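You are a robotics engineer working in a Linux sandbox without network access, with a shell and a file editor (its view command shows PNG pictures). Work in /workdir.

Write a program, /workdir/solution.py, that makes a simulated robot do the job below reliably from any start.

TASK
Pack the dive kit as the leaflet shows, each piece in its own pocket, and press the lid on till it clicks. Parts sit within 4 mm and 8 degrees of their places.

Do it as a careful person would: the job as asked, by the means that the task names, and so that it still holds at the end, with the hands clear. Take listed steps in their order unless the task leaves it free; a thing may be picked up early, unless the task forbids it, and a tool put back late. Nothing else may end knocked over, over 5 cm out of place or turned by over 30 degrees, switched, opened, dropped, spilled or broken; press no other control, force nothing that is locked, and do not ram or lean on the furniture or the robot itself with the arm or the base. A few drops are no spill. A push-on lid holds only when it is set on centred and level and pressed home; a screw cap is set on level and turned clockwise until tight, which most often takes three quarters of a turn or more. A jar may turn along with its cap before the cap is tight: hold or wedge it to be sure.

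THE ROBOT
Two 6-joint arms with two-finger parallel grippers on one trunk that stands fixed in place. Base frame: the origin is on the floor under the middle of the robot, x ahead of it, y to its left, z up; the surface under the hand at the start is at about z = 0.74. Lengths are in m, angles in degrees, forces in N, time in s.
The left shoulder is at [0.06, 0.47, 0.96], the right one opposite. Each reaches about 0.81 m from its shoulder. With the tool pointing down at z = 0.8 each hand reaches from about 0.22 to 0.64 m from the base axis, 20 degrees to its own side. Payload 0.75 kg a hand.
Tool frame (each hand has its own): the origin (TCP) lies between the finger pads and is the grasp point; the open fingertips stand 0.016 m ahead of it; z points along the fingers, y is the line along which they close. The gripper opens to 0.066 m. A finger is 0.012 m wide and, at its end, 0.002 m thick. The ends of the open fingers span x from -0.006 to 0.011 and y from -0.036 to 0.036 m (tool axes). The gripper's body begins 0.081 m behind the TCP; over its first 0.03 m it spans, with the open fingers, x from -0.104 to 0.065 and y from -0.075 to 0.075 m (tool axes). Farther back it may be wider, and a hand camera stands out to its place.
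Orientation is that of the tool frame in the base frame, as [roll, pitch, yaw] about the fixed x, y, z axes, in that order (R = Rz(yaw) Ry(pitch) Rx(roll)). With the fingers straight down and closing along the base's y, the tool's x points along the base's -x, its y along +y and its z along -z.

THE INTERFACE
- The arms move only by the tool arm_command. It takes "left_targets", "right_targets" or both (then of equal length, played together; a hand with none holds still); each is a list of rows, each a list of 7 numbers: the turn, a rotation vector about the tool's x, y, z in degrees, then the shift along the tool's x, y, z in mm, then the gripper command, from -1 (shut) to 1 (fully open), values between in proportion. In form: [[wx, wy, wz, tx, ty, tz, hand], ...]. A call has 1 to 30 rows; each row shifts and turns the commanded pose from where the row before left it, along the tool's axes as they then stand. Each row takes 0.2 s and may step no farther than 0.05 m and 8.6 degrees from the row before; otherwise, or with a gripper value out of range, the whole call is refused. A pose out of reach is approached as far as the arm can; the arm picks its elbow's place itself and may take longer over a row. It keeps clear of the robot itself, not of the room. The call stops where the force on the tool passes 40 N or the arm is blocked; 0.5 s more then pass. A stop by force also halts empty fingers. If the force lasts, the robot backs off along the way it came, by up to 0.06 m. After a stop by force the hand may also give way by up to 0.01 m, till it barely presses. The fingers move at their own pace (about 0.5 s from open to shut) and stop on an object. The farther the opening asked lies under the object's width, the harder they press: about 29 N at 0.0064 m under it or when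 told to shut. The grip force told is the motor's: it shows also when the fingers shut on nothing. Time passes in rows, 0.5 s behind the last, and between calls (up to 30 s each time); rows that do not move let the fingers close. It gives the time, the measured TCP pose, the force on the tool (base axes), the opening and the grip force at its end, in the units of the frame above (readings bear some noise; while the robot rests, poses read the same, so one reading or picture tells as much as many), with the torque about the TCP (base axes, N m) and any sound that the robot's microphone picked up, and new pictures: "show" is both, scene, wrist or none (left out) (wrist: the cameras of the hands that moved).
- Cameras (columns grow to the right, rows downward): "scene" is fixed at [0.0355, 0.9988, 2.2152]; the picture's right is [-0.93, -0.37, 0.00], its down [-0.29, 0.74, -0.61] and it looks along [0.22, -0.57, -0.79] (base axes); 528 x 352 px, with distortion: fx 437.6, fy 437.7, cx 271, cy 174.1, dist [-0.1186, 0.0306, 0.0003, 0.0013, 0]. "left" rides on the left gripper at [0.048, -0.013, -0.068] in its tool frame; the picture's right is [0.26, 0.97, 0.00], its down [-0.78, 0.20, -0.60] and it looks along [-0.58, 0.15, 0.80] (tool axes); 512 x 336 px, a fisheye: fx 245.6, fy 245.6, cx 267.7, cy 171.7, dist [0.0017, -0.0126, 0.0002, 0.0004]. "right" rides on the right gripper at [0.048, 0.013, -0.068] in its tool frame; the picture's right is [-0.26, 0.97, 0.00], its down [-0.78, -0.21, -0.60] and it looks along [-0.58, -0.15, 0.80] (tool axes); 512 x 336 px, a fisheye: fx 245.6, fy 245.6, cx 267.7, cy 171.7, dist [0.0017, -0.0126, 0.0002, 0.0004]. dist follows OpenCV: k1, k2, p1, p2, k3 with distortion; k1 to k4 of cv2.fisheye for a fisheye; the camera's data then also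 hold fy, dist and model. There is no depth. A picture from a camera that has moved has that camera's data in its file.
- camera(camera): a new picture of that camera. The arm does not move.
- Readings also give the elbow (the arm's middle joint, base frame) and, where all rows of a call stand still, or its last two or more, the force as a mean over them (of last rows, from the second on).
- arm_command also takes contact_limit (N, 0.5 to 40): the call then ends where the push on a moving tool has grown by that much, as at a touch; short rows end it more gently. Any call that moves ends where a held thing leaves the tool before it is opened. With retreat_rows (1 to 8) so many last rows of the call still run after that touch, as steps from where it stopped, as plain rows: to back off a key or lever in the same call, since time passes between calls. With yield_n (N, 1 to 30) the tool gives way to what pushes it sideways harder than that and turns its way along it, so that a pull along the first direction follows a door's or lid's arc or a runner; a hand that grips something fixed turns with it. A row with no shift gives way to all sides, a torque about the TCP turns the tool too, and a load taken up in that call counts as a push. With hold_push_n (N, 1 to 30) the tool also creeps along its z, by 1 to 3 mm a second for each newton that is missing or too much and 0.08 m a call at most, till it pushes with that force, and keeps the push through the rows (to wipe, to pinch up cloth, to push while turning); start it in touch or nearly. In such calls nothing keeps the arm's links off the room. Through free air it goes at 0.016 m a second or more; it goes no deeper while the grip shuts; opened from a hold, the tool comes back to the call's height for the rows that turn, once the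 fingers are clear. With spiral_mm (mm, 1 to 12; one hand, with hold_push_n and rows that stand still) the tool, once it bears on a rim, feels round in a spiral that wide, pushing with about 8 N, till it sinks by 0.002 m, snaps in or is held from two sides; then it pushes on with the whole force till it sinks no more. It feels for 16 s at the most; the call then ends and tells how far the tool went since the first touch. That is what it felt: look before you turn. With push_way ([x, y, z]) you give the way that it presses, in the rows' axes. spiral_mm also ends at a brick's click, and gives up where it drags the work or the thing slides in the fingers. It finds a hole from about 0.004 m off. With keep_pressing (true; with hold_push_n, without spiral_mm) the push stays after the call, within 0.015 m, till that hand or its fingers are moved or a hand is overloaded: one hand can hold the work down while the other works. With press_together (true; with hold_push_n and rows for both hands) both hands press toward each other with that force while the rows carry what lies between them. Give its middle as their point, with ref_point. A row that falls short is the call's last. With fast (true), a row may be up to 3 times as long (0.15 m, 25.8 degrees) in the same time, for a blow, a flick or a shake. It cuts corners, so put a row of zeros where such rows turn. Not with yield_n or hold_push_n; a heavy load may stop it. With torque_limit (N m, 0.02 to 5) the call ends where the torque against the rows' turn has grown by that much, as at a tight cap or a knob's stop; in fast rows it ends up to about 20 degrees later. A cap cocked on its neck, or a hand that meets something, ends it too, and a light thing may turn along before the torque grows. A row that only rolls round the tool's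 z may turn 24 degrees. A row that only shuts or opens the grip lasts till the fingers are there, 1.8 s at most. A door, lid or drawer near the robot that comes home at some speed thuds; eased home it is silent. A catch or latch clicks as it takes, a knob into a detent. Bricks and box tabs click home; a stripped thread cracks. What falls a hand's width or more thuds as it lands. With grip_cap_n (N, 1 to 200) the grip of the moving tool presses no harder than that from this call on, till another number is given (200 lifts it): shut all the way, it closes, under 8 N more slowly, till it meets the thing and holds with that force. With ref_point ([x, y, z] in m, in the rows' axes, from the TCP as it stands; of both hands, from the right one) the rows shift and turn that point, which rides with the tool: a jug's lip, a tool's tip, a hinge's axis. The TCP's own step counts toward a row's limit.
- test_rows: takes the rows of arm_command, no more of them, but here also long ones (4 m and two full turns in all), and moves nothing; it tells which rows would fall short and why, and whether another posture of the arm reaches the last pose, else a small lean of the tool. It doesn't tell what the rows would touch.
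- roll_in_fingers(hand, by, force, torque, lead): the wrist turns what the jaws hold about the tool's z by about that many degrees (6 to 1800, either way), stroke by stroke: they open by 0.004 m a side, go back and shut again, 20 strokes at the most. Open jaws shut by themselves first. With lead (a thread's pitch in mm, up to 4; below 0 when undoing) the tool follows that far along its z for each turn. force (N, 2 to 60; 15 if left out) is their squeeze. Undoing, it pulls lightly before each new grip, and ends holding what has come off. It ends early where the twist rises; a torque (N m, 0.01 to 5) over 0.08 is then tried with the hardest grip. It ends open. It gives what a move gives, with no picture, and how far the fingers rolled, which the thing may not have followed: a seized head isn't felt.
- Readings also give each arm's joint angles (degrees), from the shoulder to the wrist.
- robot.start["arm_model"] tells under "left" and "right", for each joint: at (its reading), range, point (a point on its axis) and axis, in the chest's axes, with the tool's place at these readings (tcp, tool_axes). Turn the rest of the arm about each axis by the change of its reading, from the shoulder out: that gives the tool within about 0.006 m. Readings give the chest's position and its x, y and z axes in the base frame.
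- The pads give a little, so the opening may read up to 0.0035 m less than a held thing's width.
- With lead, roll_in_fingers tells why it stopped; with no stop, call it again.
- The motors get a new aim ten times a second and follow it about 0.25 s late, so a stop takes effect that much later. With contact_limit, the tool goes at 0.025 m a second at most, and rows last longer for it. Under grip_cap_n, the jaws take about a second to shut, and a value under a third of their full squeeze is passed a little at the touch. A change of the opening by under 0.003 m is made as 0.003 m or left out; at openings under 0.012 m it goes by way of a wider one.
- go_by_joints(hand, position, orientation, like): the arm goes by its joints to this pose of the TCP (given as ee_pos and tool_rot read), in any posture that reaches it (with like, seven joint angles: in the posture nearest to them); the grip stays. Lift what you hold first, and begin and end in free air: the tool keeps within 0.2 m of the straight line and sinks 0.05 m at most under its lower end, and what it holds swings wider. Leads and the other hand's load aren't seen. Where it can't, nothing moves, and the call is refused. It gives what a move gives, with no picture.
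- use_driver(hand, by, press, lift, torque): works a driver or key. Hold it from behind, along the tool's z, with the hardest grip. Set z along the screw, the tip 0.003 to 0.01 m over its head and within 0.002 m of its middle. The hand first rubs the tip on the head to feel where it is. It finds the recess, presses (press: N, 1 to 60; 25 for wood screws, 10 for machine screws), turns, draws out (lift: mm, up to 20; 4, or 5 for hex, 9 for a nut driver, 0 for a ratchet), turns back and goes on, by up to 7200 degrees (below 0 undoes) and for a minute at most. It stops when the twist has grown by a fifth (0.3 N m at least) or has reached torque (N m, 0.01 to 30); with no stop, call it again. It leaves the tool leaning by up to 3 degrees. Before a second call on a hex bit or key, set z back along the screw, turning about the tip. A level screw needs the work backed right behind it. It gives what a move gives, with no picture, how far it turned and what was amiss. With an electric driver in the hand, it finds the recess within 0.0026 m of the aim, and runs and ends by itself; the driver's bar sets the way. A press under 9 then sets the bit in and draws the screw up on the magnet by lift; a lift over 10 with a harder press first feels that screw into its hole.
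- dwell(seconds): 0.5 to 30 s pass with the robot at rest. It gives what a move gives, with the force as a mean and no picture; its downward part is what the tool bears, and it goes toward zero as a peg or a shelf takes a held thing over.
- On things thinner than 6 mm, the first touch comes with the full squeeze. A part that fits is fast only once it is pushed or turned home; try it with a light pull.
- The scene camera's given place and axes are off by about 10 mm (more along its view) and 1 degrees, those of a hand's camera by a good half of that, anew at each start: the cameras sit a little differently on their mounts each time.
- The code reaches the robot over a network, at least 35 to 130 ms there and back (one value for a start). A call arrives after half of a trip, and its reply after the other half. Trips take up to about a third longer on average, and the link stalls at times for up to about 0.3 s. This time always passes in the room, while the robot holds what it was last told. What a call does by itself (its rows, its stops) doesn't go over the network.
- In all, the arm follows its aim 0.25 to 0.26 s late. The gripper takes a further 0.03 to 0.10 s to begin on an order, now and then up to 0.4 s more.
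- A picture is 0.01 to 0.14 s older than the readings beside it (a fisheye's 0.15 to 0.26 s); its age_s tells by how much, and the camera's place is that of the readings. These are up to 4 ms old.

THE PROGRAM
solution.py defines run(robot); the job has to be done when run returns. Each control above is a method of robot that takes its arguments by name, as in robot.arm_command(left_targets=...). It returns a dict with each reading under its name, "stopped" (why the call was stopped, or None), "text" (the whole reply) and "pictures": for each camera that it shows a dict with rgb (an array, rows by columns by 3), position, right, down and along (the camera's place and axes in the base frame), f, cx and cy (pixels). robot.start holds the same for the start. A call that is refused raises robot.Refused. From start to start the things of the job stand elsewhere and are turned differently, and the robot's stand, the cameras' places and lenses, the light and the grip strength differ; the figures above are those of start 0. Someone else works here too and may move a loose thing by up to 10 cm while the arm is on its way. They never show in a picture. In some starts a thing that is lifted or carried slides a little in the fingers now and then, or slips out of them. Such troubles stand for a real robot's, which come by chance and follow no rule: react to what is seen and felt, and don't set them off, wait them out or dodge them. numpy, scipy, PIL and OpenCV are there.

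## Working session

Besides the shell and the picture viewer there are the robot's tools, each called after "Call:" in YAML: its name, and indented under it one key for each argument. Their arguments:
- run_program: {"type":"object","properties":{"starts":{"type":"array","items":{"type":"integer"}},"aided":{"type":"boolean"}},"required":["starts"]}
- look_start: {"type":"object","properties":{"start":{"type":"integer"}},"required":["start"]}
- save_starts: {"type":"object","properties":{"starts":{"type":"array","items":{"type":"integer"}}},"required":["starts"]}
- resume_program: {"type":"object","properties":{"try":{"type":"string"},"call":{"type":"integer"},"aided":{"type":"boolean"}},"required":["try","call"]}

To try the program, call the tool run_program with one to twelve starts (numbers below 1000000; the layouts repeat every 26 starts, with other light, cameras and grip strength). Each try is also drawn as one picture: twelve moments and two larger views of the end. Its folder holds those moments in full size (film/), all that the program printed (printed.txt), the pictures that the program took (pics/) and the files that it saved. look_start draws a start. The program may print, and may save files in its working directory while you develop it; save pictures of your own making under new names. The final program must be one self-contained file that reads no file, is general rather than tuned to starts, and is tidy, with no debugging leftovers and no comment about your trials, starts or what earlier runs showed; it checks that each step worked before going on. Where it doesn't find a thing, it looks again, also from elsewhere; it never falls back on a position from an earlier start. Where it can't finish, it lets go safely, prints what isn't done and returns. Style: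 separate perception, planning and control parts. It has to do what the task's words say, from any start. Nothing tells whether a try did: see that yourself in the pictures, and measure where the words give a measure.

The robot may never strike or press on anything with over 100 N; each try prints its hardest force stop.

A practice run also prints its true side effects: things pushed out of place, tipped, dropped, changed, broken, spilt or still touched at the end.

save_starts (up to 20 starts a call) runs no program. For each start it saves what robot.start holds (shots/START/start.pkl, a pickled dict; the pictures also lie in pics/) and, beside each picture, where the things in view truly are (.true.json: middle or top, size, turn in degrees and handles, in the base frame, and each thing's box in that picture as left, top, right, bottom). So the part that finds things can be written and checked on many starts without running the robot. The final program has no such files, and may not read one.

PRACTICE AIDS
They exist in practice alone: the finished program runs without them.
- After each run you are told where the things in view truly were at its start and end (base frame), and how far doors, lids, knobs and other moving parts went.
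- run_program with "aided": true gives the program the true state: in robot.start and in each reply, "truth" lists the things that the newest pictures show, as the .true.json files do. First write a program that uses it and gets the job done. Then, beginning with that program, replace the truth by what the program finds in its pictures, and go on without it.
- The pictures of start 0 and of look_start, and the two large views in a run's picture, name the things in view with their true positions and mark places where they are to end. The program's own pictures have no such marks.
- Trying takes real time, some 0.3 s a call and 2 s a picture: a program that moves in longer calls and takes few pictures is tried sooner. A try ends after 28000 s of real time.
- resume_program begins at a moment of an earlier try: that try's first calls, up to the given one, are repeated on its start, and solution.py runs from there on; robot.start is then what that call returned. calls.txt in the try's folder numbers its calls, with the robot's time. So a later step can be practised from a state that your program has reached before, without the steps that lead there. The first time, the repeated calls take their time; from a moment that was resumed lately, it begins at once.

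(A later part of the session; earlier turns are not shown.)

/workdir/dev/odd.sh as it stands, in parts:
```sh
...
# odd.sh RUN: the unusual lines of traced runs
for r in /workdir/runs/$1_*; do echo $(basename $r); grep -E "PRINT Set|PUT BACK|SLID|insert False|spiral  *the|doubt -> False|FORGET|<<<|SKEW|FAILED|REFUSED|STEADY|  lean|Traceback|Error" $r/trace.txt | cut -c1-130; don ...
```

```bash
cd /workdir; cat src/70_job.py src/60_arm.py
```

```text
# ======================================================================
# The job
# ======================================================================

class Job:
    """Packs the parts in the leaflet's order, checks them all, and closes the case."""

    ATTEMPTS, SURVEYS = 10, 6
    MOST_LEAN = 1.25
    OFFSETS = [(0, 0, 0), (0, 0, 0), (1.5, 0, 0), (-1.5, 0, 0), (0, 1.5, 0), (0, -1.5, 0)]

    def __init__(self, robot):
        self.worker = Worker(robot)
        self.seats = [(kind, seat_in(pocket, kind)) for kind in KIT for pocket in POCKETS[kind.name]]
        self.packed = [None] * len(self.seats)
        self.surveys = 0
        self.closed = False

    @property
    def bench(self):
        return self.worker.bench

    def undone(self):
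        return [index for index, part in enumerate(self.packed) if not (part and part.packed)]

    def run(self):
        views = self.worker.get_ready()
        self.bench.find_leaflet(views)
        self.survey(280.0, views)
        for _ in range(4):
            for index in self.undone():
                self.packed[index] = self.fit(*self.seats[index])
            self.check_kit()
            if not self.undone():
                self.closed = self.fit(LID, LID_SEAT) is not None
                return

    def survey(self, distance, views=()):
        self.surveys += 1
        views = self.worker.survey(distance) + list(views)
        if self.bench.leaflet[0] is not LEAFLET:
            self.bench.find_leaflet(views)
        self.bench.review(views, self.bench.case[:3, 3], radius=np.inf)
        for thorough in (False, True):
            self.bench.search(views, thorough=thorough)
        self.bench.lost = []

    def account(self, views):
        """Find what has gone missing: in the views at hand, about its last place, or anywhere."""
        bench = self.bench
        bench.search(views)
        for place in list(bench.lost):
            if bench.missing():
                views = self.worker.inspect(place, radius=110.0, distance=230.0, count=3)
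                bench.review(views, place)
                bench.search(views)
                bench.search(views, [place], thorough=True)
        if bench.missing() and self.surveys < self.SURVEYS:
            self.survey(230.0)
        bench.lost = []

    def locate(self, kind, seat, skips):
        """A loose part of a kind, freshly measured: the nearest to a seat, but for some skips."""
        bench = self.bench
        for _ in range(4):
            if bench.lost or all(part.packed for part in bench.of_kind(kind)):
                self.account([])
            loose = sorted((part for part in bench.of_kind(kind) if not part.packed),
                           key=lambda part: gap(part.pose, bench.case @ seat)[0])
            if not loose:
                break
            part = loose[skips % len(loose)]
            views = self.worker.inspect(carry(part.pose, kind.grips[0].middle))
            if not bench.remeasure(part, views):
                bench.forget(part)
            bench.review(views, part.pose[:3, 3], part)
            if bench.lost:
                self.account(views)
            if part in bench.parts:
                return part
        raise Setback(f'the {kind.name} cannot be found')

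    def transfer(self, part, seat):
        return Transfer(part, *release_poses(part.kind, self.bench.case @ seat), self.worker.arms, self.bench)

    def fit(self, kind, seat):
        """Get a part of a kind into a seat in the case; the part, if that worked."""
        worker, bench = self.worker, self.bench
        shunned, skips = [], 0
        for _ in range(self.ATTEMPTS):
            try:
                part = worker.hold.part if worker.hold else self.locate(kind, seat, skips)
                if kind is not LID and not worker.hold and bench.is_at_seat(kind, part.pose, seat):
                    part.packed = True
                    return part
                transfer = self.transfer(part, seat)
                if not worker.hold:
                    pickup = transfer.first_grasp(part.pose, shunned)
                    if pickup is None:
                        skips += 1
                        raise Setback(f'no hand can take the {kind.name}')
                    shunned.append(part.pose @ pickup.tool)
                    worker.pick(part, pickup)
                arrived = self.deliver(transfer)
                shunned.clear()
                if arrived and self.finish(part, seat):
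                    return part
            except Setback as setback:
                worker.recover(setback)
            if skips > needed(kind):
                break
        self.empty_hands()
        return None

    def deliver(self, transfer):
        """Bring the held part to its goal or to a place for a new grasp; tells if it is at the goal."""
        worker, offsets = self.worker, list(self.OFFSETS)
        for _ in range(len(offsets) + 4):
            hold = worker.hold
            target, is_goal = transfer.next_place(hold.arm, hold.grasp, hold.width,
                                                  to_goal=hold.square and bool(offsets))
            if target is None:
                break
            view = worker.bring_over(target)
            if view and not is_goal:
                worker.put_down(target)
                return False
            patient = len(offsets) == len(self.OFFSETS)
            if view and worker.insert(target, view, offsets.pop(0), patient):
                return True
        worker.put_back()
        raise Setback(f'the {transfer.kind.name} has to be taken anew')

    def finish(self, part, seat):
        """Let go of a part that is in its place; tells whether it then sits as it should."""
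        worker, arm = self.worker, self.worker.hold.arm
        worker.let_go(rise=part.kind is not LID)
        if part.kind is LID:
            return worker.press_lid(arm, part)
        return self.check_seat(part, seat, [arm.view()])

    def check_seat(self, part, seat, views):
        """Whether a part is packed; where the views leave doubt, it is looked at from elsewhere."""
        part.packed = False
        if views:
            self.bench.check_plainly(part, seat, views)
        if not part.packed:
            self.bench.settle_doubt(part, seat, self.worker.inspect(self.bench.mouth(seat), count=3))
        return part.packed

    def check_kit(self):
        """Look over the case again, and mark what no longer sits right as loose."""
        bench = self.bench
        views = self.worker.inspect(bench.case[:3, 3], radius=120.0, distance=190.0, count=4)
        bench.case = bench.refit_case(views)
        for part, (_, seat) in zip(self.packed, self.seats):
            if part and part.packed:
                self.check_seat(part, seat, bench.best_views(views, bench.mouth(seat), part))
                if part.kind.lead:
                    self.straighten(part, seat)

    def straighten(self, part, seat):
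        """Stand a packed part upright if it leans on its thin end."""
        worker, bench = self.worker, self.bench
        for _ in range(2):
            lean = bench.lean(part, seat)
            if not part.packed or norm(lean) < self.MOST_LEAN:
                return
            part.pose = pose(0.3 * lean) @ bench.case @ seat
            pickup = self.transfer(part, seat).steadying_grasp(part.pose, lean)
            try:
                if pickup:
                    worker.steady(part, pickup)
            except Setback as setback:
                worker.recover(setback)
            self.check_seat(part, seat, [])

    def empty_hands(self):
        for _ in range(2):
            try:
                if self.worker.hold:
                    self.worker.put_back()
            except Setback as setback:
                self.worker.recover(setback)

    def report(self):
        names = [self.seats[index][0].name for index in self.undone()]
        if names:
            print('Not packed:', ', '.join(names))
        print('The kit is packed and the lid has clicked home.' if self.closed else 'The lid is not on.')


def run(robot):
    job = Job(robot)
    for step in (job.run, job.empty_hands, job.worker.park):
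        try:
            step()
        except Setback as setback:
            job.worker.recover(setback)
    job.report()


# ======================================================================
# Control: one arm
# ======================================================================

class Setback(Exception):
    """A step did not work out, and has to be tried anew."""


class Arm:
    """Drives one arm in joint space, making up for the friction of its soft joints."""

    MOST_ROWS = 30
    FRICTION = np.array([0.15, 1.1, 0.35, 0.08, 0.15, 0.12])
    SAG = np.array([0.0, 0.0, 0.25, 0.0, 0.15, 0.0])
    SAG_BY_REACH = np.array([0.0, 0.0028, 0.0, 0.0, 0.0, 0.0])
    COMPLIANCE = np.array([0.24, 0.17, 0.12, 0.4, 0.3, 0.4])      # degrees for each N m
    STICKS_WITHIN = np.array([0.15, 0.12, 0.3, 0.0, 0.0, 0.0])

    def __init__(self, robot, side):
        self.robot, self.side = robot, side
        self.kinematics = Kinematics(side)
        self.grip = FULL_OPENING
        self.clicks = 0
        self.read(robot.start)
        self.command = self.joints.copy()
        self.trim = np.zeros(6)
        self.load = 0.0     # N that pull the fingertips down; negative for a push against them
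        picture = robot.start['pictures'][side]
        self.lens = Lens(picture)
        camera = frame(picture['right'], picture['down'], 1000 * np.array(picture['position']))
        camera[:3, :3] = Rotation.from_matrix(camera[:3, :3]).as_matrix()
        self.mount = inverse(self.reading) @ camera
        self.home = self.kinematics.ideal_joints(
            pose((360, -380 * self.kinematics.sign, 980), (0, -15, 0)) @ POINTING_DOWN)
        self.finger_masks = {}
        self.sightings = []

    def read(self, reply):
        self.reading = pose(1000 * np.array(reply[self.side + '_ee_pos']))
        self.reading[:3, :3] = Rotation.from_euler(
            'xyz', reply[self.side + '_tool_rot'], degrees=True).as_matrix()
        self.joints = self.kinematics.ideal_joints(self.reading)
        if np.isnan(self.joints).any():
            self.joints = np.delete(reply[self.side + '_joint angles'], 2)
        self.opening = 1000 * reply[self.side + '_gripper_width']
        self.clicks += any(sound in line for line in reply['text'].splitlines() if line.startswith('heard')
                           for sound in ('snap', 'click'))
        self.reply = reply

    @property
    def tool(self):
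        return self.kinematics.tool(self.joints)

    def rows(self, commands):
        """Rows for arm_command that lead through the joint commands, split where too long."""
        rows, last = [], self.command
        grip = float(np.clip(2 * self.grip / FULL_OPENING - 1, -1, 1))
        for command in commands:
            for count in itertools.count(1):
                tools = self.kinematics.ideal_tool(np.linspace(last, command, count + 1))
                steps = twist_between(np.eye(4), inverse(tools[:-1]) @ tools[1:])
                if norm(steps[:, :3]).max() < 45 and norm(steps[:, 3:]).max() < 8:
                    break
            rows += [[*step[3:].tolist(), *step[:3].tolist(), grip] for step in steps]
            last = command
        return rows

    def send(self, commands, show=False, **options):
        rows = self.rows(commands)
        self.command = np.array(commands[-1])
        for first in range(0, len(rows), self.MOST_ROWS):
            if show and first + self.MOST_ROWS >= len(rows):
                options['show'] = 'wrist'
            targets = {self.side + '_targets': rows[first:first + self.MOST_ROWS]}
            self.read(self.robot.arm_command(**targets, **options))
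            if self.reply['stopped'] or 'out of reach' in self.reply['text']:
                self.command = self.joints.copy()
                raise Setback(self.reply['stopped'] or 'a pose was out of reach')
        if np.abs(self.joints - self.command).max() > 8:
            raise Setback('the arm did not follow')

    def go_by_joints(self, joints):
        """An absolute move, after which the commanded pose is known exactly."""
        tool = self.kinematics.ideal_tool(joints)
        try:
            self.read(self.robot.go_by_joints(
                hand=self.side, position=(tool[:3, 3] / 1000).tolist(),
                orientation=Rotation.from_matrix(tool[:3, :3]).as_euler('xyz', degrees=True).tolist(),
                like=np.insert(joints, 2, 0.0).tolist()))
        except self.robot.Refused:
            return
        self.command = np.array(joints)

    def relax(self):
        """Command the arm to stay where it is, without pressing on anything."""
        self.go_by_joints(self.joints - self.slack(self.joints, 0))

    def slack(self, joints, direction):
        """How far the joints stay from their command when they last moved in these directions."""
        frames = np.stack(self.kinematics.chain(joints), -3)
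        places = frames[..., :3, 3]
        reach = norm((places[..., 4, :] - self.kinematics.shoulder)[..., :2])[..., None]
        axes = np.einsum('...jab,jb->...ja', frames[..., :6, :3, :3], self.kinematics.axes)
        torques = -self.load * np.cross(axes, places[..., 6:, :] - places[..., :6, :])[..., 2] / 1000
        return (self.SAG + self.SAG_BY_REACH * reach + self.COMPLIANCE * torques + self.trim
                - self.FRICTION * direction)

    def follow(self, path, rest=0, show=False, **options):
        """Lead the joints themselves, not just their commands, along a path."""
        path = np.array(path)
        direction = np.tanh(np.diff(path, axis=0, prepend=[self.joints]) / 0.03)
        commands = list(path - self.slack(path, direction))
        self.send(commands + commands[-1:] * rest, show, **options)

    def step_to(self, target, focus, learning=0.4):
        """One short move towards a tool pose, leaving small errors to the wrist's finer joints.

        The focus is the point of the tool's frame whose place counts most.
        """
        change = self.kinematics.joints(target) - self.joints
        if np.isnan(change).any():
            raise Setback('out of reach')
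        free = np.abs(change) >= self.STICKS_WITHIN
        free[1] &= not -0.6 < change[1] < 0
        if not free.all():
            slopes = self.kinematics.jacobian(self.joints)
            slopes[:3] += np.radians(np.cross(slopes[3:].T, self.tool[:3, :3] @ focus)).T
            weights = np.array([1.0, 1.0, 0.3, 0.5, 0.5, 0.8])
            slopes *= weights[:, None]
            damped = np.vstack([slopes[:, free], 0.1 * np.eye(free.sum())])
            wanted = np.append(weights * self.error(target, focus), np.zeros(free.sum()))
            change = np.zeros(6)
            change[free] = np.linalg.lstsq(damped, wanted, rcond=None)[0]
        goal = self.joints + change
        count = int(np.abs(change).max() / 2.5) + 1
        self.follow(np.linspace(self.joints, goal, count + 1)[1:], rest=1)
        self.trim = np.clip(self.trim + learning * free * np.clip(self.joints - goal, -0.5, 0.5), -1, 1)

    def error(self, target, focus):
        """The twist about the focus that would bring the tool to the target."""
        return twist_between(self.tool @ pose(focus), target @ pose(focus))

    def settle(self, target, focus, sideways, upright, tries):
        """Step until the focus is within tolerances of its target, which widen from try to try."""
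        for attempt in range(tries):
            error, leeway = self.error(target, focus), 1 + 0.15 * attempt
            if norm(error[:2]) < leeway * sideways and abs(error[2]) < leeway * upright and norm(error[3:]) < 1.2:
                break
            self.step_to(target, focus)

    def lower(self, target, focus, step, beyond, learning):
        """Step down to a tool pose, aiming up to beyond below it; the height left if something stops it."""
        aim = height = -self.error(target, focus)[2]
        while height > 1.0 and aim > -beyond:
            aim = max(min(aim, height) - step, -beyond if aim < 1.0 else 0.0)
            self.step_to(raised(target, aim), focus, learning)
            before, height = height, -self.error(target, focus)[2]
            if height - aim > 5.5 and before - height < 1.2:
                break
        return height

    def feel_for_opening(self):
        """Let a held thing that bears on a rim search its way in."""
        self.read(self.robot.arm_command(
            **{self.side + '_targets': self.rows([self.command] * 2)},
            hold_push_n=4, spiral_mm=4, push_way=(-self.tool[2, :3]).tolist()))
        self.relax()

    def rise(self, height, show=False):
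        """Go straight up, as far as the arm reaches."""
        path = tool_line(self.kinematics, self.tool, raised(self.tool, height))
        path = path[np.cumprod(self.kinematics.margin(path) > -1) > 0]
        self.follow(path if len(path) else [self.joints], rest=2, show=show)

    def set_grip(self, opening, show=False):
        self.grip = opening
        self.send([self.command] * 4, show)

    def clear_pixels(self, opening):
        """The part of the picture that the fingers leave free."""
        opening = round(opening)
        if opening not in self.finger_masks:
            self.finger_masks[opening] = self.lens.cover(whole_fingers(opening), inverse(self.mount), 3)
        return self.lens.field & ~self.finger_masks[opening]

    def view(self):
        """The picture that came with the last reply."""
        return View(self.reply['pictures'][self.side]['rgb'], self.lens, self.tool @ self.mount,
                    self.clear_pixels(self.opening), self.joints)
```

```bash
cd /workdir/dev; cat w8.py; echo ------; cat w6.py; echo ------; cat replay.py; echo ------; cat trace.py; ls
```

```text
from replay import *
from lib import draw
ims=[]
for run,call in eval(sys.argv[1]):
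    R=Run(run); h=[h for h in hand_cases(R) if h[0]==call][0]; _,k,v,tool,grasp,t=h
    ref=R.view(max(i for i in R.pics('pick',hi=call) if R.log[i]['kw'].get(v.arm.side+'_targets',[[0]*7])[-1][:6]==[0]*6 or norm(np.array(R.log[i]['kw'][v.arm.side+'_targets'])[:,:6]).max()<1e-6))
    f,s=fit_in_hand(k.shape,v,tool,grasp,ref); bel=tool@inverse(grasp)
    st=fit_shape(k.shape,bel,[v],(5,4,3,2,2),spread(0.8,0.5,0.6,1,1.2,1,axes=tool))
    print(run,call,k.name,'ref',ref.call,s,'q%.2f'%f.quality,'steady %.2f'%st.quality,'bel err',bel[:3,3]-R.place(t),'fit err',f.pose[:3,3]-R.place(t))
    ims+=[draw(ref,[(k.shape,ref.tool@inverse(grasp))],2,230),draw(v,[(k.shape,st.pose)],2,230),draw(v,[(k.shape,f.pose)],2,230)]
save('w8',ims,3)
------
from replay import *
R=Run('024_start13'); ims=[]
k=KN['battery']
for i in (476,477,479,486,487,489,509,410,411,420,422,440):
    if i not in R.pics(): print('no',i); continue
    v=R.view(i); T=[t for t in R.log[i]['reply']['truth'] if 'battery' in t['name']]
    t=min(T,key=lambda t:norm(v.pixels(R.place(t))-(256,120))); c=v.pixels(R.place(t))
    rgb=R.log[i]['reply']['pictures'][v.arm.side]['rgb']
    crop=cv2.getRectSubPix(np.ascontiguousarray(rgb[...,::-1]),(130,130),(float(c[0]),float(c[1])))
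    im=cv2.resize(crop,None,fx=3,fy=3,interpolation=cv2.INTER_CUBIC); cv2.putText(im,'%d t%d'%(i,t['tilt']),(5,20),0,.7,(0,0,255),2); ims.append(im)
save('w6',ims,4)
b=R.bench(475); part=[p for p in b.of_kind(k) if not p.packed][0]; views=[R.view(476),R.view(477)]
b2=R.bench(477); P=[p for p in b2.of_kind(k) if not p.packed][0].pose
for name,F in (('same',np.eye(4)),('end+',ON_END[0]),('end-',ON_END[1]),('upside',UPSIDE_DOWN)):
    f=b.best_fit(k,[P@F],views,part); print(name,'%.2f'%f.quality,'%.0f %.1f'%(f.support,f.evidence),f.pose[:3,3],f.pose[:3,2])
------
"""offline access to a traced run"""
from data import *
KN={k.name:k for k in KIT+[LID]}
def kind_of(name): return ([k for n,k in KN.items() if n in name]+[None])[0]
class Run:
    def __init__(s,run):
        s.log,s.marks=pickle.load(open(glob.glob(f'/workdir/runs/{run}*/log.pkl')[0],'rb')); st=s.log[0]['reply']
        s.arms={h:Arm(FakeRobot(st),h) for h in ('left','right')}; m=s.marks[0]; s.gauge=m['gauge']; s.frame=m['frame']
        for h,a in s.arms.items():
            d=m['arms'][h]; a.mount=d['mount']; a.kinematics.offsets,a.kinematics.stand,a.kinematics.flange=d['offsets'],d['stand'],d['flange']
    def mark(s,call): return [m for m in s.marks if m['call']<=call][-1]
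    def bench(s,call=None,m=None):
        m=m or s.mark(call); b=Bench(m['frame']); b.case=m['case']; b.leaflet=(LEAFLET if m['leaflet'][0] else LEAFLET_ROOM,m['leaflet'][1])
        b.parts=[Part(KN[n],P.copy(),pk,q) for n,P,pk,q in m['parts']]; return b
    def view(s,i):
        r=s.log[i]['reply']; h=[h for h in r['pictures'] if h!='scene'][0]; a=s.arms[h]; a.read(r); v=a.view(); v.call=i; v.arm=a; v.tool=a.tool; return v
    def pics(s,tag='',lo=1,hi=10**9): return [i for i,l in enumerate(s.log) if lo<=i<=hi and l['reply'] and l['reply'].get('pictures') and tag in l['tag']]
    def views(s,tag='',lo=1,hi=10**9): return [s.view(i) for i in s.pics(tag,lo,hi)]
    def truth(s,call=10**9):
        T={}
        for l in s.log[:call+1]:
            for t in (l['reply'] or {}).get('truth',[]): T[t['name']]=t
        return T
    def things(s,call=10**9):
        T=[]
        for l in s.log[:call+1]:
            for t in (l['reply'] or {}).get('truth',[]):
                if kind_of(t['name']): T=[u for u in T if u['name']!=t['name'] or norm(np.subtract(u['centre'],t['centre']))>0.008]+[t]
        return T
    def place(s,t): return carry(inverse(s.gauge),np.array(t['centre'])*1000)
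    def tpose(s,t): return inverse(s.gauge)@tpose(t)
    def loc(s,p): return carry(inverse(s.frame),p).round(0).astype(int)
def save(name,ims,cols=4):
    h=max(i.shape[0] for i in ims); w=max(i.shape[1] for i in ims); rows=(len(ims)+cols-1)//cols; out=np.zeros((rows*h,min(cols,len(ims))*w,3),np.uint8)
    for k,i in enumerate(ims): out[k//cols*h:k//cols*h+i.shape[0],k%cols*w:k%cols*w+i.shape[1]]=i
    cv2.imwrite(f'/workdir/view/{name}.png',out)
def commands(R):
    """per call: side, commanded joints of each row, measured joints at the end"""
    cmd={h:None for h in R.arms}; out={}
    for i,l in enumerate(R.log):
        r=l['reply']
        if not r or i==0: continue
        if l['name']=='go_by_joints':
            h=l['kw']['hand']; T=pose(np.array(l['kw']['position'])*1000); T[:3,:3]=Rotation.from_euler('xyz',l['kw']['orientation'],degrees=True).as_matrix(); Ts=[T]
        elif l['name']=='arm_command':
            h='left' if 'left_targets' in l['kw'] else 'right'; T=cmd[h]; Ts=[]
            for row in l['kw'][h+'_targets']: T=T@pose(row[3:6],row[:3]); Ts.append(T)
        else: continue
        a=R.arms[h]; a.read(r); cmd[h]=a.reading if r['stopped'] else T
        out[i]=(h,a.kinematics.ideal_joints(np.array(Ts)),a.joints.copy())
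    return out
def hand_cases(R):
    """(call, kind, view, tool, grasp, truth) for each in-hand fit"""
    out=[]
    for m in R.marks:
        if m['label']=='hand':
            i=R.pics(hi=m['call'])[-1]; v=R.view(i); k=KN[m['parts'][m['hold'][0]][0]]
            tool=v.arm.tool; P=tool@inverse(m['hold'][1]); T=[t for t in R.log[i]['reply'].get('truth',[]) if kind_of(t['name']) is k]
            out.append((m['call'],k,v,tool,m['hold'][1],min(T,key=lambda t:norm(R.place(t)-P[:3,3])) if T else None))
    return out
------


import pickle, time, traceback, functools, sys
np.set_printoptions(suppress=True, precision=1, linewidth=200)
KN={k.name:k for k in KIT+[LID]}
def kind_of(name): return ([k for n,k in KN.items() if n in name]+[None])[0]
class Recorder:
    def __init__(s, robot):
        s.robot=robot; s.start=robot.start; s.Refused=robot.Refused; s.log=[dict(name='start',kw={},reply=robot.start,tag='start')]; s.tag=[]; s.truth=robot.start.get('truth',[]); s.marks=[]; s.t0=time.time(); s.wait=0
    def __getattr__(s, name):
        if name.startswith('__'): raise AttributeError(name)
        def call(**kw):
            t=time.time()
            try: r=getattr(s.robot,name)(**kw)
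            except s.Refused as e: say('REFUSED',name,e); s.log.append(dict(name=name,kw=kw,reply=None,tag='refused')); raise
            s.wait+=time.time()-t
            s.log.append(dict(name=name,kw=kw,reply=dict(r),tag='/'.join(s.tag)))
            if r.get('pictures') and 'truth' in r: s.truth=r['truth']
            if r['stopped']: say('STOPPED',r['stopped'])
            for l in r['text'].split('\n'):
                if l.startswith('heard'): say('HEARD',l)
            return r
        return call
REC=None; JOB=None; GAUGE=np.eye(4); OUT=open('trace.txt','w')
def say(*a):
    print('%4d'%(len(REC.log)-1),*a,file=OUT,flush=True)
def vs(kind,P):
    T=[t for t in REC.truth if kind_of(t['name']) is kind]
    if not T or P is None: return '-'
    P=GAUGE@P; t=min(T,key=lambda t:norm(np.array(t['centre'])*1000-P[:3,3])); e=P[:3,3]-np.array(t['centre'])*1000; tl=angle_between(P[:3,2],Z_AXIS)
    dy=wrap(kind.folds*(heading(P[:3,0])-t['yaw']))/kind.folds if kind.folds<ROUND and t['tilt']<45 else 0
    return 'err%s yaw%.1f tilt%.0f/%d%s'%(e,dy,tl,t['tilt'],' <<<' if norm(e)>3 or abs(dy)>4 or abs(tl-t['tilt'])>5 else '')
def loc(P): return carry(inverse(JOB.bench.frame),P[:3,3]).round(0).astype(int)
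def hook(owner,name,after=None,before=None):
    f=owner[name] if isinstance(owner,dict) else getattr(owner,name)
    def g(*a,**k):
        REC.tag.append(name); t=time.time(); w=REC.wait
        try:
            if before: before(*a,**k)
            r=f(*a,**k)
        finally: REC.tag.pop()
        if after: after(r,time.time()-t-(REC.wait-w),*a,**k)
        return r
    if isinstance(owner,dict): owner[name]=g
    else: setattr(owner,name,g)
def snapshot(label):
    w=JOB.worker; b=w.bench
    REC.marks.append(dict(call=len(REC.log)-1,label=label,frame=b.frame,case=b.case,leaflet=(b.leaflet[0] is LEAFLET,b.leaflet[1]),parts=[(p.kind.name,p.pose.copy(),p.packed,p.quality) for p in b.parts],
        packed=[b.parts.index(p) if p in b.parts else None for p in JOB.packed],active=w.active and w.active.side,gauge=GAUGE,hold=w.hold and (b.parts.index(w.hold.part),w.hold.grasp,w.hold.width,w.hold.origin),
        arms={a.side:dict(mount=a.mount,offsets=a.kinematics.offsets,stand=a.kinematics.stand,flange=a.kinematics.flange,command=a.command.copy(),trim=a.trim.copy(),grip=a.grip) for a in w.arms}))
def ready(r,dt,w):
    global GAUGE
    red=[t for t in REC.start.get('truth',[]) if t['name']=='red filter']
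    if red: GAUGE=pose(np.array(red[0]['centre'])*1000+[10,240,14],(0,0,-90))@inverse(w.bench.case)
    say('ready %.0fs'%dt,[len(a.sightings) for a in w.arms],'case',w.bench.case[:3,3],'gauge',twist_between(w.bench.case,GAUGE@w.bench.case),[a.kinematics.offsets for a in w.arms]); snapshot('ready')
def searched(r,dt,b,views,*a,**k):
    new=[p for p in b.parts if not hasattr(p,'told')]
    if new or dt>1: say('search %.0fs'%dt,len(views),'views',k,'missing',[k.name for k in b.missing()])
    for p in new:
        p.told=True; REC_truth=REC.truth
        if len(views)>8: REC.truth=list({(t['name'],tuple(t['centre'])):t for l in REC.log for t in (l['reply'] or {}).get('truth',[])}.values())
        say('   found',p.kind.name,'%.2f'%p.quality,loc(p.pose),vs(p.kind,p.pose)); REC.truth=REC_truth
    snapshot('search')
def install():
    hook(Worker,'get_ready',ready); hook(Worker,'survey'); hook(Worker,'inspect'); hook(Worker,'sight_case'); hook(Worker,'put_down'); hook(Worker,'let_go'); hook(Worker,'recover',lambda r,dt,w,s:say('recovered; holding',bool(w.hold)))
    hook(Worker,'steady',before=lambda w,p,k:say('  STEADY',k.arm.side,'tilt%.0f'%angle_between((p.pose@k.tool)[:3,2],-Z_AXIS))); hook(Bench,'lean',lambda r,dt,b,p,s:say('  lean',r,vs(p.kind,p.pose)))
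    hook(Worker,'put_back',before=lambda w:say('PUT BACK'))
    hook(globals(),'find_case',lambda r,dt,v:say('find_case q%.2f %.1fs'%(r.quality,dt),r.pose[:3,3]))
    hook(Bench,'find_leaflet',lambda r,dt,b,v:say('leaflet',r,loc(b.leaflet[1]),'%.0f'%heading((inverse(b.frame)@b.leaflet[1])[:3,0])))
    hook(Bench,'search',searched); hook(Bench,'forget',lambda r,dt,b,p:say('FORGET',p.kind.name,loc(p.pose),vs(p.kind,p.pose)))
    hook(Bench,'remeasure',lambda r,dt,b,p,v:(say('  seen',r,'%.2f %.0fs'%(p.quality,dt),loc(p.pose),vs(p.kind,p.pose)),snapshot('seen')))
    hook(Bench,'confirm',lambda r,dt,b,p,v:say('  confirm',r,vs(p.kind,p.pose)))
    hook(Bench,'fit_at_seat',lambda r,dt,b,p,seat,v:say('  seat',p.kind.name,len(v),'q%.2f shown%.2f'%(r.quality,r.shown),'off',(r.pose-b.case@seat)[:3,3],vs(p.kind,r.pose)))
    hook(Bench,'settle_doubt',lambda r,dt,b,p,seat,v:say('  doubt ->',p.packed,'%.0fs'%dt,vs(p.kind,p.pose)))
    hook(Arm,'feel_for_opening',lambda r,dt,a:say('    spiral',' | '.join(l for l in REC.log[-2]['reply']['text'].split('\n') if 'spiral' in l or 'felt' in l or 'touch' in l or 'sank' in l)))
    hook(Job,'fit',lambda r,dt,j,k,s:say('  done' if r else '  FAILED','cpu %.0fs clock %.0f real %.0f'%(dt,[l for l in REC.log if l['reply']][-1]['reply']['clock'],time.time()-REC.t0)),lambda j,k,s:(say('==',k.name),snapshot('fit '+k.name)))
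    hook(Job,'check_kit',before=lambda j:(say('== check'),snapshot('check')))
    hook(Worker,'pick',before=lambda w,p,k:say('  pick',k.arm.side,'w%.0f tilt%.0f margin%.0f'%(k.width,angle_between((p.pose@k.tool)[:3,2],-Z_AXIS),k.arm.kinematics.margin(k.arm.kinematics.joints(p.pose@k.tool))),'tip',carry(k.tool,TIP),'SKEW %d'%k.skew if k.skew else ''))
    def inhand(r,dt,shape,view,tool,grasp,earlier):
        h=JOB.worker.hold; say('    hand q%.2f shown%.2f'%(r[0].quality,r[0].shown),'SLID' if r[1] else '','w%.1f'%(h.arm.opening-h.width),twist_between(inverse(grasp),inverse(tool)@r[0].pose),vs(h.part.kind,r[0].pose)); snapshot('hand')
    hook(globals(),'fit_in_hand',inhand)
    hook(globals(),'fit_in_pinch',lambda r,dt,p,v,t,s:say('    pinch turned',twist_between(p.pose,r),'opening %.1f'%JOB.worker.active.opening,vs(p.kind,r)))
    hook(Worker,'bring_over',before=lambda w,t:say('  to',loc(t),'tilt%.0f/%.0f'%(angle_between(t[:3,2],Z_AXIS),angle_between((t@w.hold.grasp)[:3,2],-Z_AXIS))))
    hook(Worker,'insert',lambda r,dt,w,g,v,o,p:say('    insert',r,o))
    hook(Worker,'press_lid',lambda r,dt,w,a,l:say('    press',r))
    hook(Arm,'lower',lambda r,dt,a,t,f,step,beyond,l:beyond and say('    lower left %.1f'%r,a.error(t,f)))
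_run=run; _Job=Job; _print=print
def print(*a,**k):
    if 'file' not in k: say('PRINT',*a)
    _print(*a,**k)
def run(robot):
    global REC
    REC=Recorder(robot); init=Job.__init__
    def newinit(s,r):
        global JOB
        init(s,r); JOB=s
        if 'RESUME' in globals(): RESUME(s)
    Job.__init__=newinit; install()
    try: _run(REC)
    except Exception: say(traceback.format_exc()); _print('CRASH',traceback.format_exc()[-300:])
    finally: pickle.dump((REC.log,REC.marks),open('log.pkl','wb'))
base.py
build.sh
build_exp.sh
cam.py
carve.py
caseba.py
caseba2.py
common.py
data.py
e1.py
e10.py
e11.py
e12.py
e13.py
e2.py
e3.py
e4.py
e5.py
e6.py
e7.py
e8.py
e9.py
ecommon.py
ed.py
ends.py
errm.py
fing.pkl
fing0.py
fing1.py
fing2.py
fric.pkl
kin.py
lib.py
mkviews.py
mont.py
odd.sh
p1.py
p2.py
p3.py
p4.py
p5.py
plansim.py
plot.py
rec.py
replay.py
sets.py
shapefit.py
shapes_float.pkl
shapes_housing.pkl
steps.pkl
surveyonly.py
t1.py
t10.py
t11.py
t12.py
t13.py
t14.py
t15.py
t16.py
t17.py
t18.py
t19.py
t2.py
t20.py
t21.py
t22.py
t23.py
t3.py
t4.py
t5.py
t6.py
t7.py
t8.py
t9.py
trace.py
u1.py
u10.py
u11.py
u12.py
u13.py
u14.py
u15.py
u16.py
u2.py
u3.py
u4.py
u5.py
u6.py
u7.py
u8.py
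u9.py
v1.py
v2.py
v3.py
v4.py
v5.py
v6.py
views.pkl
w1.py
w2.py
w3.py
w4.py
w5.py
w6.py
w7.py
w8.py
```

```bash
cd /workdir/runs; for d in 02[0-4]_* 01[7-9]_*; do [ -f $d/trace.txt ] && grep -H -B2 -A3 SLID $d/trace.txt | cut -c1-190 | sed 's/\/trace.txt//' | grep -E "SLID" ; done; du -sh /workdir/runs; df -h /workdir | tail -1
```

```text
020_start58: 262     hand q0.61 shown0.71 SLID w-1.2 [ 2.4  0.1 -0.9 -0.5  0.7 -0.7] -
021_start3: 504     hand q0.71 shown0.61 SLID w-1.1 [ 11.3   1.4 -21.7   3.2  14.6   2.2] err[-0.6  1.4 24.1] yaw-2.2 tilt15/0 <<<
021_start5:  69     hand q0.68 shown0.88 SLID w-0.8 [-1.4 -0.4 -2.2 -0.1  0.2  0.1] err[-0.7  0.2  1. ] yaw-0.0 tilt1/1
021_start5: 443     hand q0.89 shown0.51 SLID w-1.2 [1.7 0.2 2.7 1.  2.3 0.1] err[-0.6  0.3  0.2] yaw0.0 tilt2/3
021_start5: 605     hand q0.51 shown0.64 SLID w-1.1 [-1.6  0.1 -0.1  0.5 -4.   0.7] err[ 1.  -0.3 -2.8] yaw-2.1 tilt3/1 <<<
021_start7: 250     hand q0.83 shown0.70 SLID w-0.6 [ 2.3  1.  -3.   0.  -0.1  0.4] err[0.1 0.3 0.1] yaw-0.4 tilt1/0
023_start0: 236     hand q0.82 shown0.60 SLID w-0.4 [-0.4 -0.4 -1.9  2.   7.4  0.1] err[ 0.3 -0.7  1.6] yaw0.4 tilt8/4
023_start2: 124     hand q0.64 shown0.89 SLID w-0.8 [ 7.2 -0.6  2.3 -1.4 33.2 -1. ] err[ -1.3  -4.3 -13.2] yaw-2.3 tilt34/7 <<<
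023_start2: 127     hand q0.71 shown0.87 SLID w-0.8 [ -6.3   0.8  -5.    1.6 -33.5   1. ] err[-0.5 -0.6 -0.1] yaw0.0 tilt57/57
023_start6: 439     hand q0.86 shown0.56 SLID w-1.1 [ 2.6 -0.5  2.9  2.3  1.3 -0. ] err[0.1 0.8 1.8] yaw0.7 tilt3/3
024_start11: 537     hand q0.74 shown0.70 SLID w-0.9 [ 3.7  0.  -4.2 -0.2  3.9  0.8] err[-0.9 -0.5  5.8] yaw-0.6 tilt4/0 <<<
024_start13: 317     hand q0.94 shown0.90 SLID w-1.0 [ 3.   0.   3.8  0.  12.3 -0.1] err[ 0.6  3.6 -0.5] yaw-0.1 tilt13/0 <<<
024_start14: 495     hand q0.73 shown0.70 SLID w-0.9 [ 4.7 -0.  -6.4 -0.2  4.6  0.4] err[-0.4 -0.3  8.4] yaw-0.0 tilt5/0 <<<
017_start27:  59     hand q0.82 shown0.88 SLID w-0.2 [0.2 0.2 2.6 1.2 3.8 1.1] err[ 3.2 -0.9 -2.9] yaw0.2 tilt4/7 <<<
017_start27: 180     hand q0.76 shown0.91 SLID w-1.1 [ 1.5 -0.1 15.4 -0.3 19.7 -0.3] err[  3.6 -13.2  -8.4] yaw0.0 tilt70/90 <<<
017_start27: 202     hand q0.78 shown0.80 SLID w-1.1 [ 0.5 -0.1  2.1  0.1  3.8 -0. ] err[-2.5  1.2 -1. ] yaw0.0 tilt97/90 <<<
017_start27: 549     hand q0.82 shown0.83 SLID w-1.0 [-0.5 -0.  11.3  0.1 14.5 -0.2] err[-0.3 -7.9 -8.6] yaw0.1 tilt15/0 <<<
017_start27: 640     hand q0.90 shown0.79 SLID w-1.0 [ 0.9  0.   5.8  0.2 12.  -0.3] err[-0.6  3.9 -4.8] yaw-0.4 tilt12/0 <<<
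017_start27:1079     hand q0.86 shown0.77 SLID w-1.0 [ 1.5  0.   0.  -0.   4.2 -0.1] err[-0.1  2.6  1.2] yaw0.0 tilt48/53 <<<
017_start27:1082     hand q0.86 shown0.82 SLID w-1.0 [-0.7 -0.   9.3 -0.1 10.4  0. ] err[-0.1 -5.  -5.9] yaw-0.6 tilt11/5 <<<
017_start27:1084     hand q0.76 shown0.77 SLID w-1.0 [  5.9  -0.3 -11.1   0.2   4.9  -0.1] err[-0.4 -4.9  3.7] yaw-0.1 tilt5/15 <<<
017_start27:1086     hand q0.71 shown0.76 SLID w-1.0 [-0.7  0.  -2.7  0.  -5.1 -0.4] err[-0.4 -4.2  5.5] yaw0.2 tilt5/20 <<<
017_start27:1116     hand q0.77 shown0.70 SLID w-1.0 [-0.   0.1 -1.6 -0.3  5.2  0.5] err[ 0.1 -7.   1.8] yaw0.7 tilt5/41 <<<
017_start27:1131     hand q0.82 shown0.65 SLID w-1.0 [-1.2  0.1 -2.2 -0.2 -1.3  0.2] err[-0.5 -9.3  3. ] yaw0.0 tilt2/55 <<<
019_start26: 104     hand q0.59 shown0.71 SLID w-1.1 [ 1.6 -0.  -2.7 -0.8 -2.9 -1.2] err[-0.4  0.1  0.2] yaw0.0 tilt4/4
019_start26: 265     hand q0.84 shown0.79 SLID w-1.1 [-3.8  0.6 -0.  -0.4 -7.4  0.4] err[-0.3 -0.3  0.9] yaw0.0 tilt7/6
019_start26: 314     hand q0.83 shown0.80 SLID w-1.1 [ 1.6 -0.7 -1.7  1.2  5.6 -1. ] err[-0.2 -0.   0.2] yaw0.0 tilt6/6
019_start26: 329     hand q0.80 shown0.83 SLID w-1.1 [ 0.9 -0.3 -1.3  0.5  5.4 -0.4] err[-0.2  0.2  0.8] yaw0.0 tilt6/6
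019_start26: 546     hand q0.90 shown0.65 SLID w-0.6 [ 2.2  1.  -3.9 -0.2 -1.2 -0. ] err[-0.3  0.   0.4] yaw-0.0 tilt1/2
019_start26: 614     hand q0.89 shown0.64 SLID w-0.6 [-0.  -0.5 -2.5 -0.4 -1.1 -0.6] err[0.2 0.2 0.9] yaw0.5 tilt1/1
019_start26: 646     hand q0.89 shown0.64 SLID w-0.6 [-1.6 -0.1  2.  -0.5  0.3 -0. ] err[-0.  -0.4  0.5] yaw-0.3 tilt1/2
019_start26: 667     hand q0.89 shown0.62 SLID w-0.6 [ 0.9  0.2 -0.5 -1.1  0.4 -0.3] err[-0.  -0.3  0.8] yaw-0.3 tilt1/1
019_start26: 811     hand q0.89 shown0.64 SLID w-0.6 [ 1.1  0.5 -2.   0.1 -2.7  0.1] err[-0.9 -0.4  0. ] yaw-0.2 tilt3/0
019_start32:  76     hand q0.47 shown0.68 SLID w-1.2 [-1.2 -0.1 -2.3 -0.1 -1.1 -0.2] err[-0.1  2.9  0.2] yaw0.0 tilt1/12 <<<
019_start32:  92     hand q0.71 shown0.79 SLID w-1.2 [  1.1  -0.   -8.7   0.4 -22.2   0.8] err[ 0.6 -0.2  2. ] yaw0.0 tilt24/24
019_start35: 200     hand q0.70 shown0.71 SLID w-1.1 [ 1.8 -0.  -2.6 -0.1  0.3 -0. ] err[ 0.5  0.  -1.3] yaw0.0 tilt0/3
019_start35: 281     hand q0.81 shown0.52 SLID w-1.1 [ 1.4  0.2 -4.7  0.1 -6.2  0.4] err[-1.6  0.7  2.8] yaw-0.3 tilt6/1 <<<
019_start35: 387     hand q0.56 shown0.54 SLID w-1.1 [ 1.6 -0.   5.2 -0.4 27.2 -0.5] err[ 0.1 -1.1 -1.2] yaw0.3 tilt27/24
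019_start35: 554     hand q0.80 shown0.78 SLID w-1.0 [-1.   1.5 -4.4  0.5 -6.3 -0.2] err[-0.5  1.4  1.2] yaw0.3 tilt6/7
019_start35: 733     hand q0.95 shown0.46 SLID w0.0 [ 6.  -2.3 -3.7  1.3  1.2  0.5] err[ 0.1 -0.3  0.3] yaw0.6 tilt1/1
019_start35: 750     hand q0.94 shown0.47 SLID w0.0 [-6.4  2.3  1.5 -0.9 -3.8 -0.5] err[-0.4 -0.   0.5] yaw-0.3 tilt4/4
019_start35: 825     hand q0.97 shown0.53 SLID w0.0 [-0.9  0.5 -2.6 -1.  -5.7 -0.5] err[-0.5  0.9  0.4] yaw-0.5 tilt6/6
019_start39: 154     hand q0.75 shown0.74 SLID w-1.2 [ 0.8 -0.   2.2  0.1 -0.6  0. ] err[-1.6  0.8 -3.6] yaw0.0 tilt1/1 <<<
019_start39: 339     hand q0.77 shown0.70 SLID w-1.2 [ 0.4  0.2  3.2  0.4 -0.7  0.4] err[-0.9  1.9 -4.1] yaw0.0 tilt1/2 <<<
019_start39: 369     hand q0.54 shown0.75 SLID w-1.2 [ -4.   -0.8  -7.7   0.2 -23.1   0.2] err[ 0.7 -2.  -0.1] yaw0.0 tilt24/13 <<<
019_start39: 478     hand q0.48 shown0.84 SLID w-1.2 [  0.7  -1.6 -10.8   0.4  24.2  -0.4] err[ 0.9 -6.7  6.1] yaw0.0 tilt24/2 <<<
019_start39: 480     hand q0.86 shown0.79 SLID w-1.2 [ -0.6   1.2  10.   -0.5 -23.1   0.5] err[-0.5  0.2  0.1] yaw0.0 tilt49/49
019_start39: 759     hand q0.77 shown0.77 SLID w-1.2 [-2.  -0.6 -4.   0.8 -2.5 -0.4] err[-0.1 -1.5  1.3] yaw0.0 tilt2/2
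019_start39: 813     hand q0.84 shown0.81 SLID w-1.2 [ 2.8  0.4 -0.7 -0.5  9.4  0.3] err[ 0.2 -1.4  1.2] yaw0.0 tilt10/9
019_start39: 972     hand q0.95 shown0.45 SLID w0.0 [ 0.6  0.3 -4.3 -0.2  3.8  0.2] err[0.2 0.6 0.7] yaw-0.4 tilt4/4
4.5G	/workdir/runs
/dev/vda        252G  6.3G   75G   8% /
```

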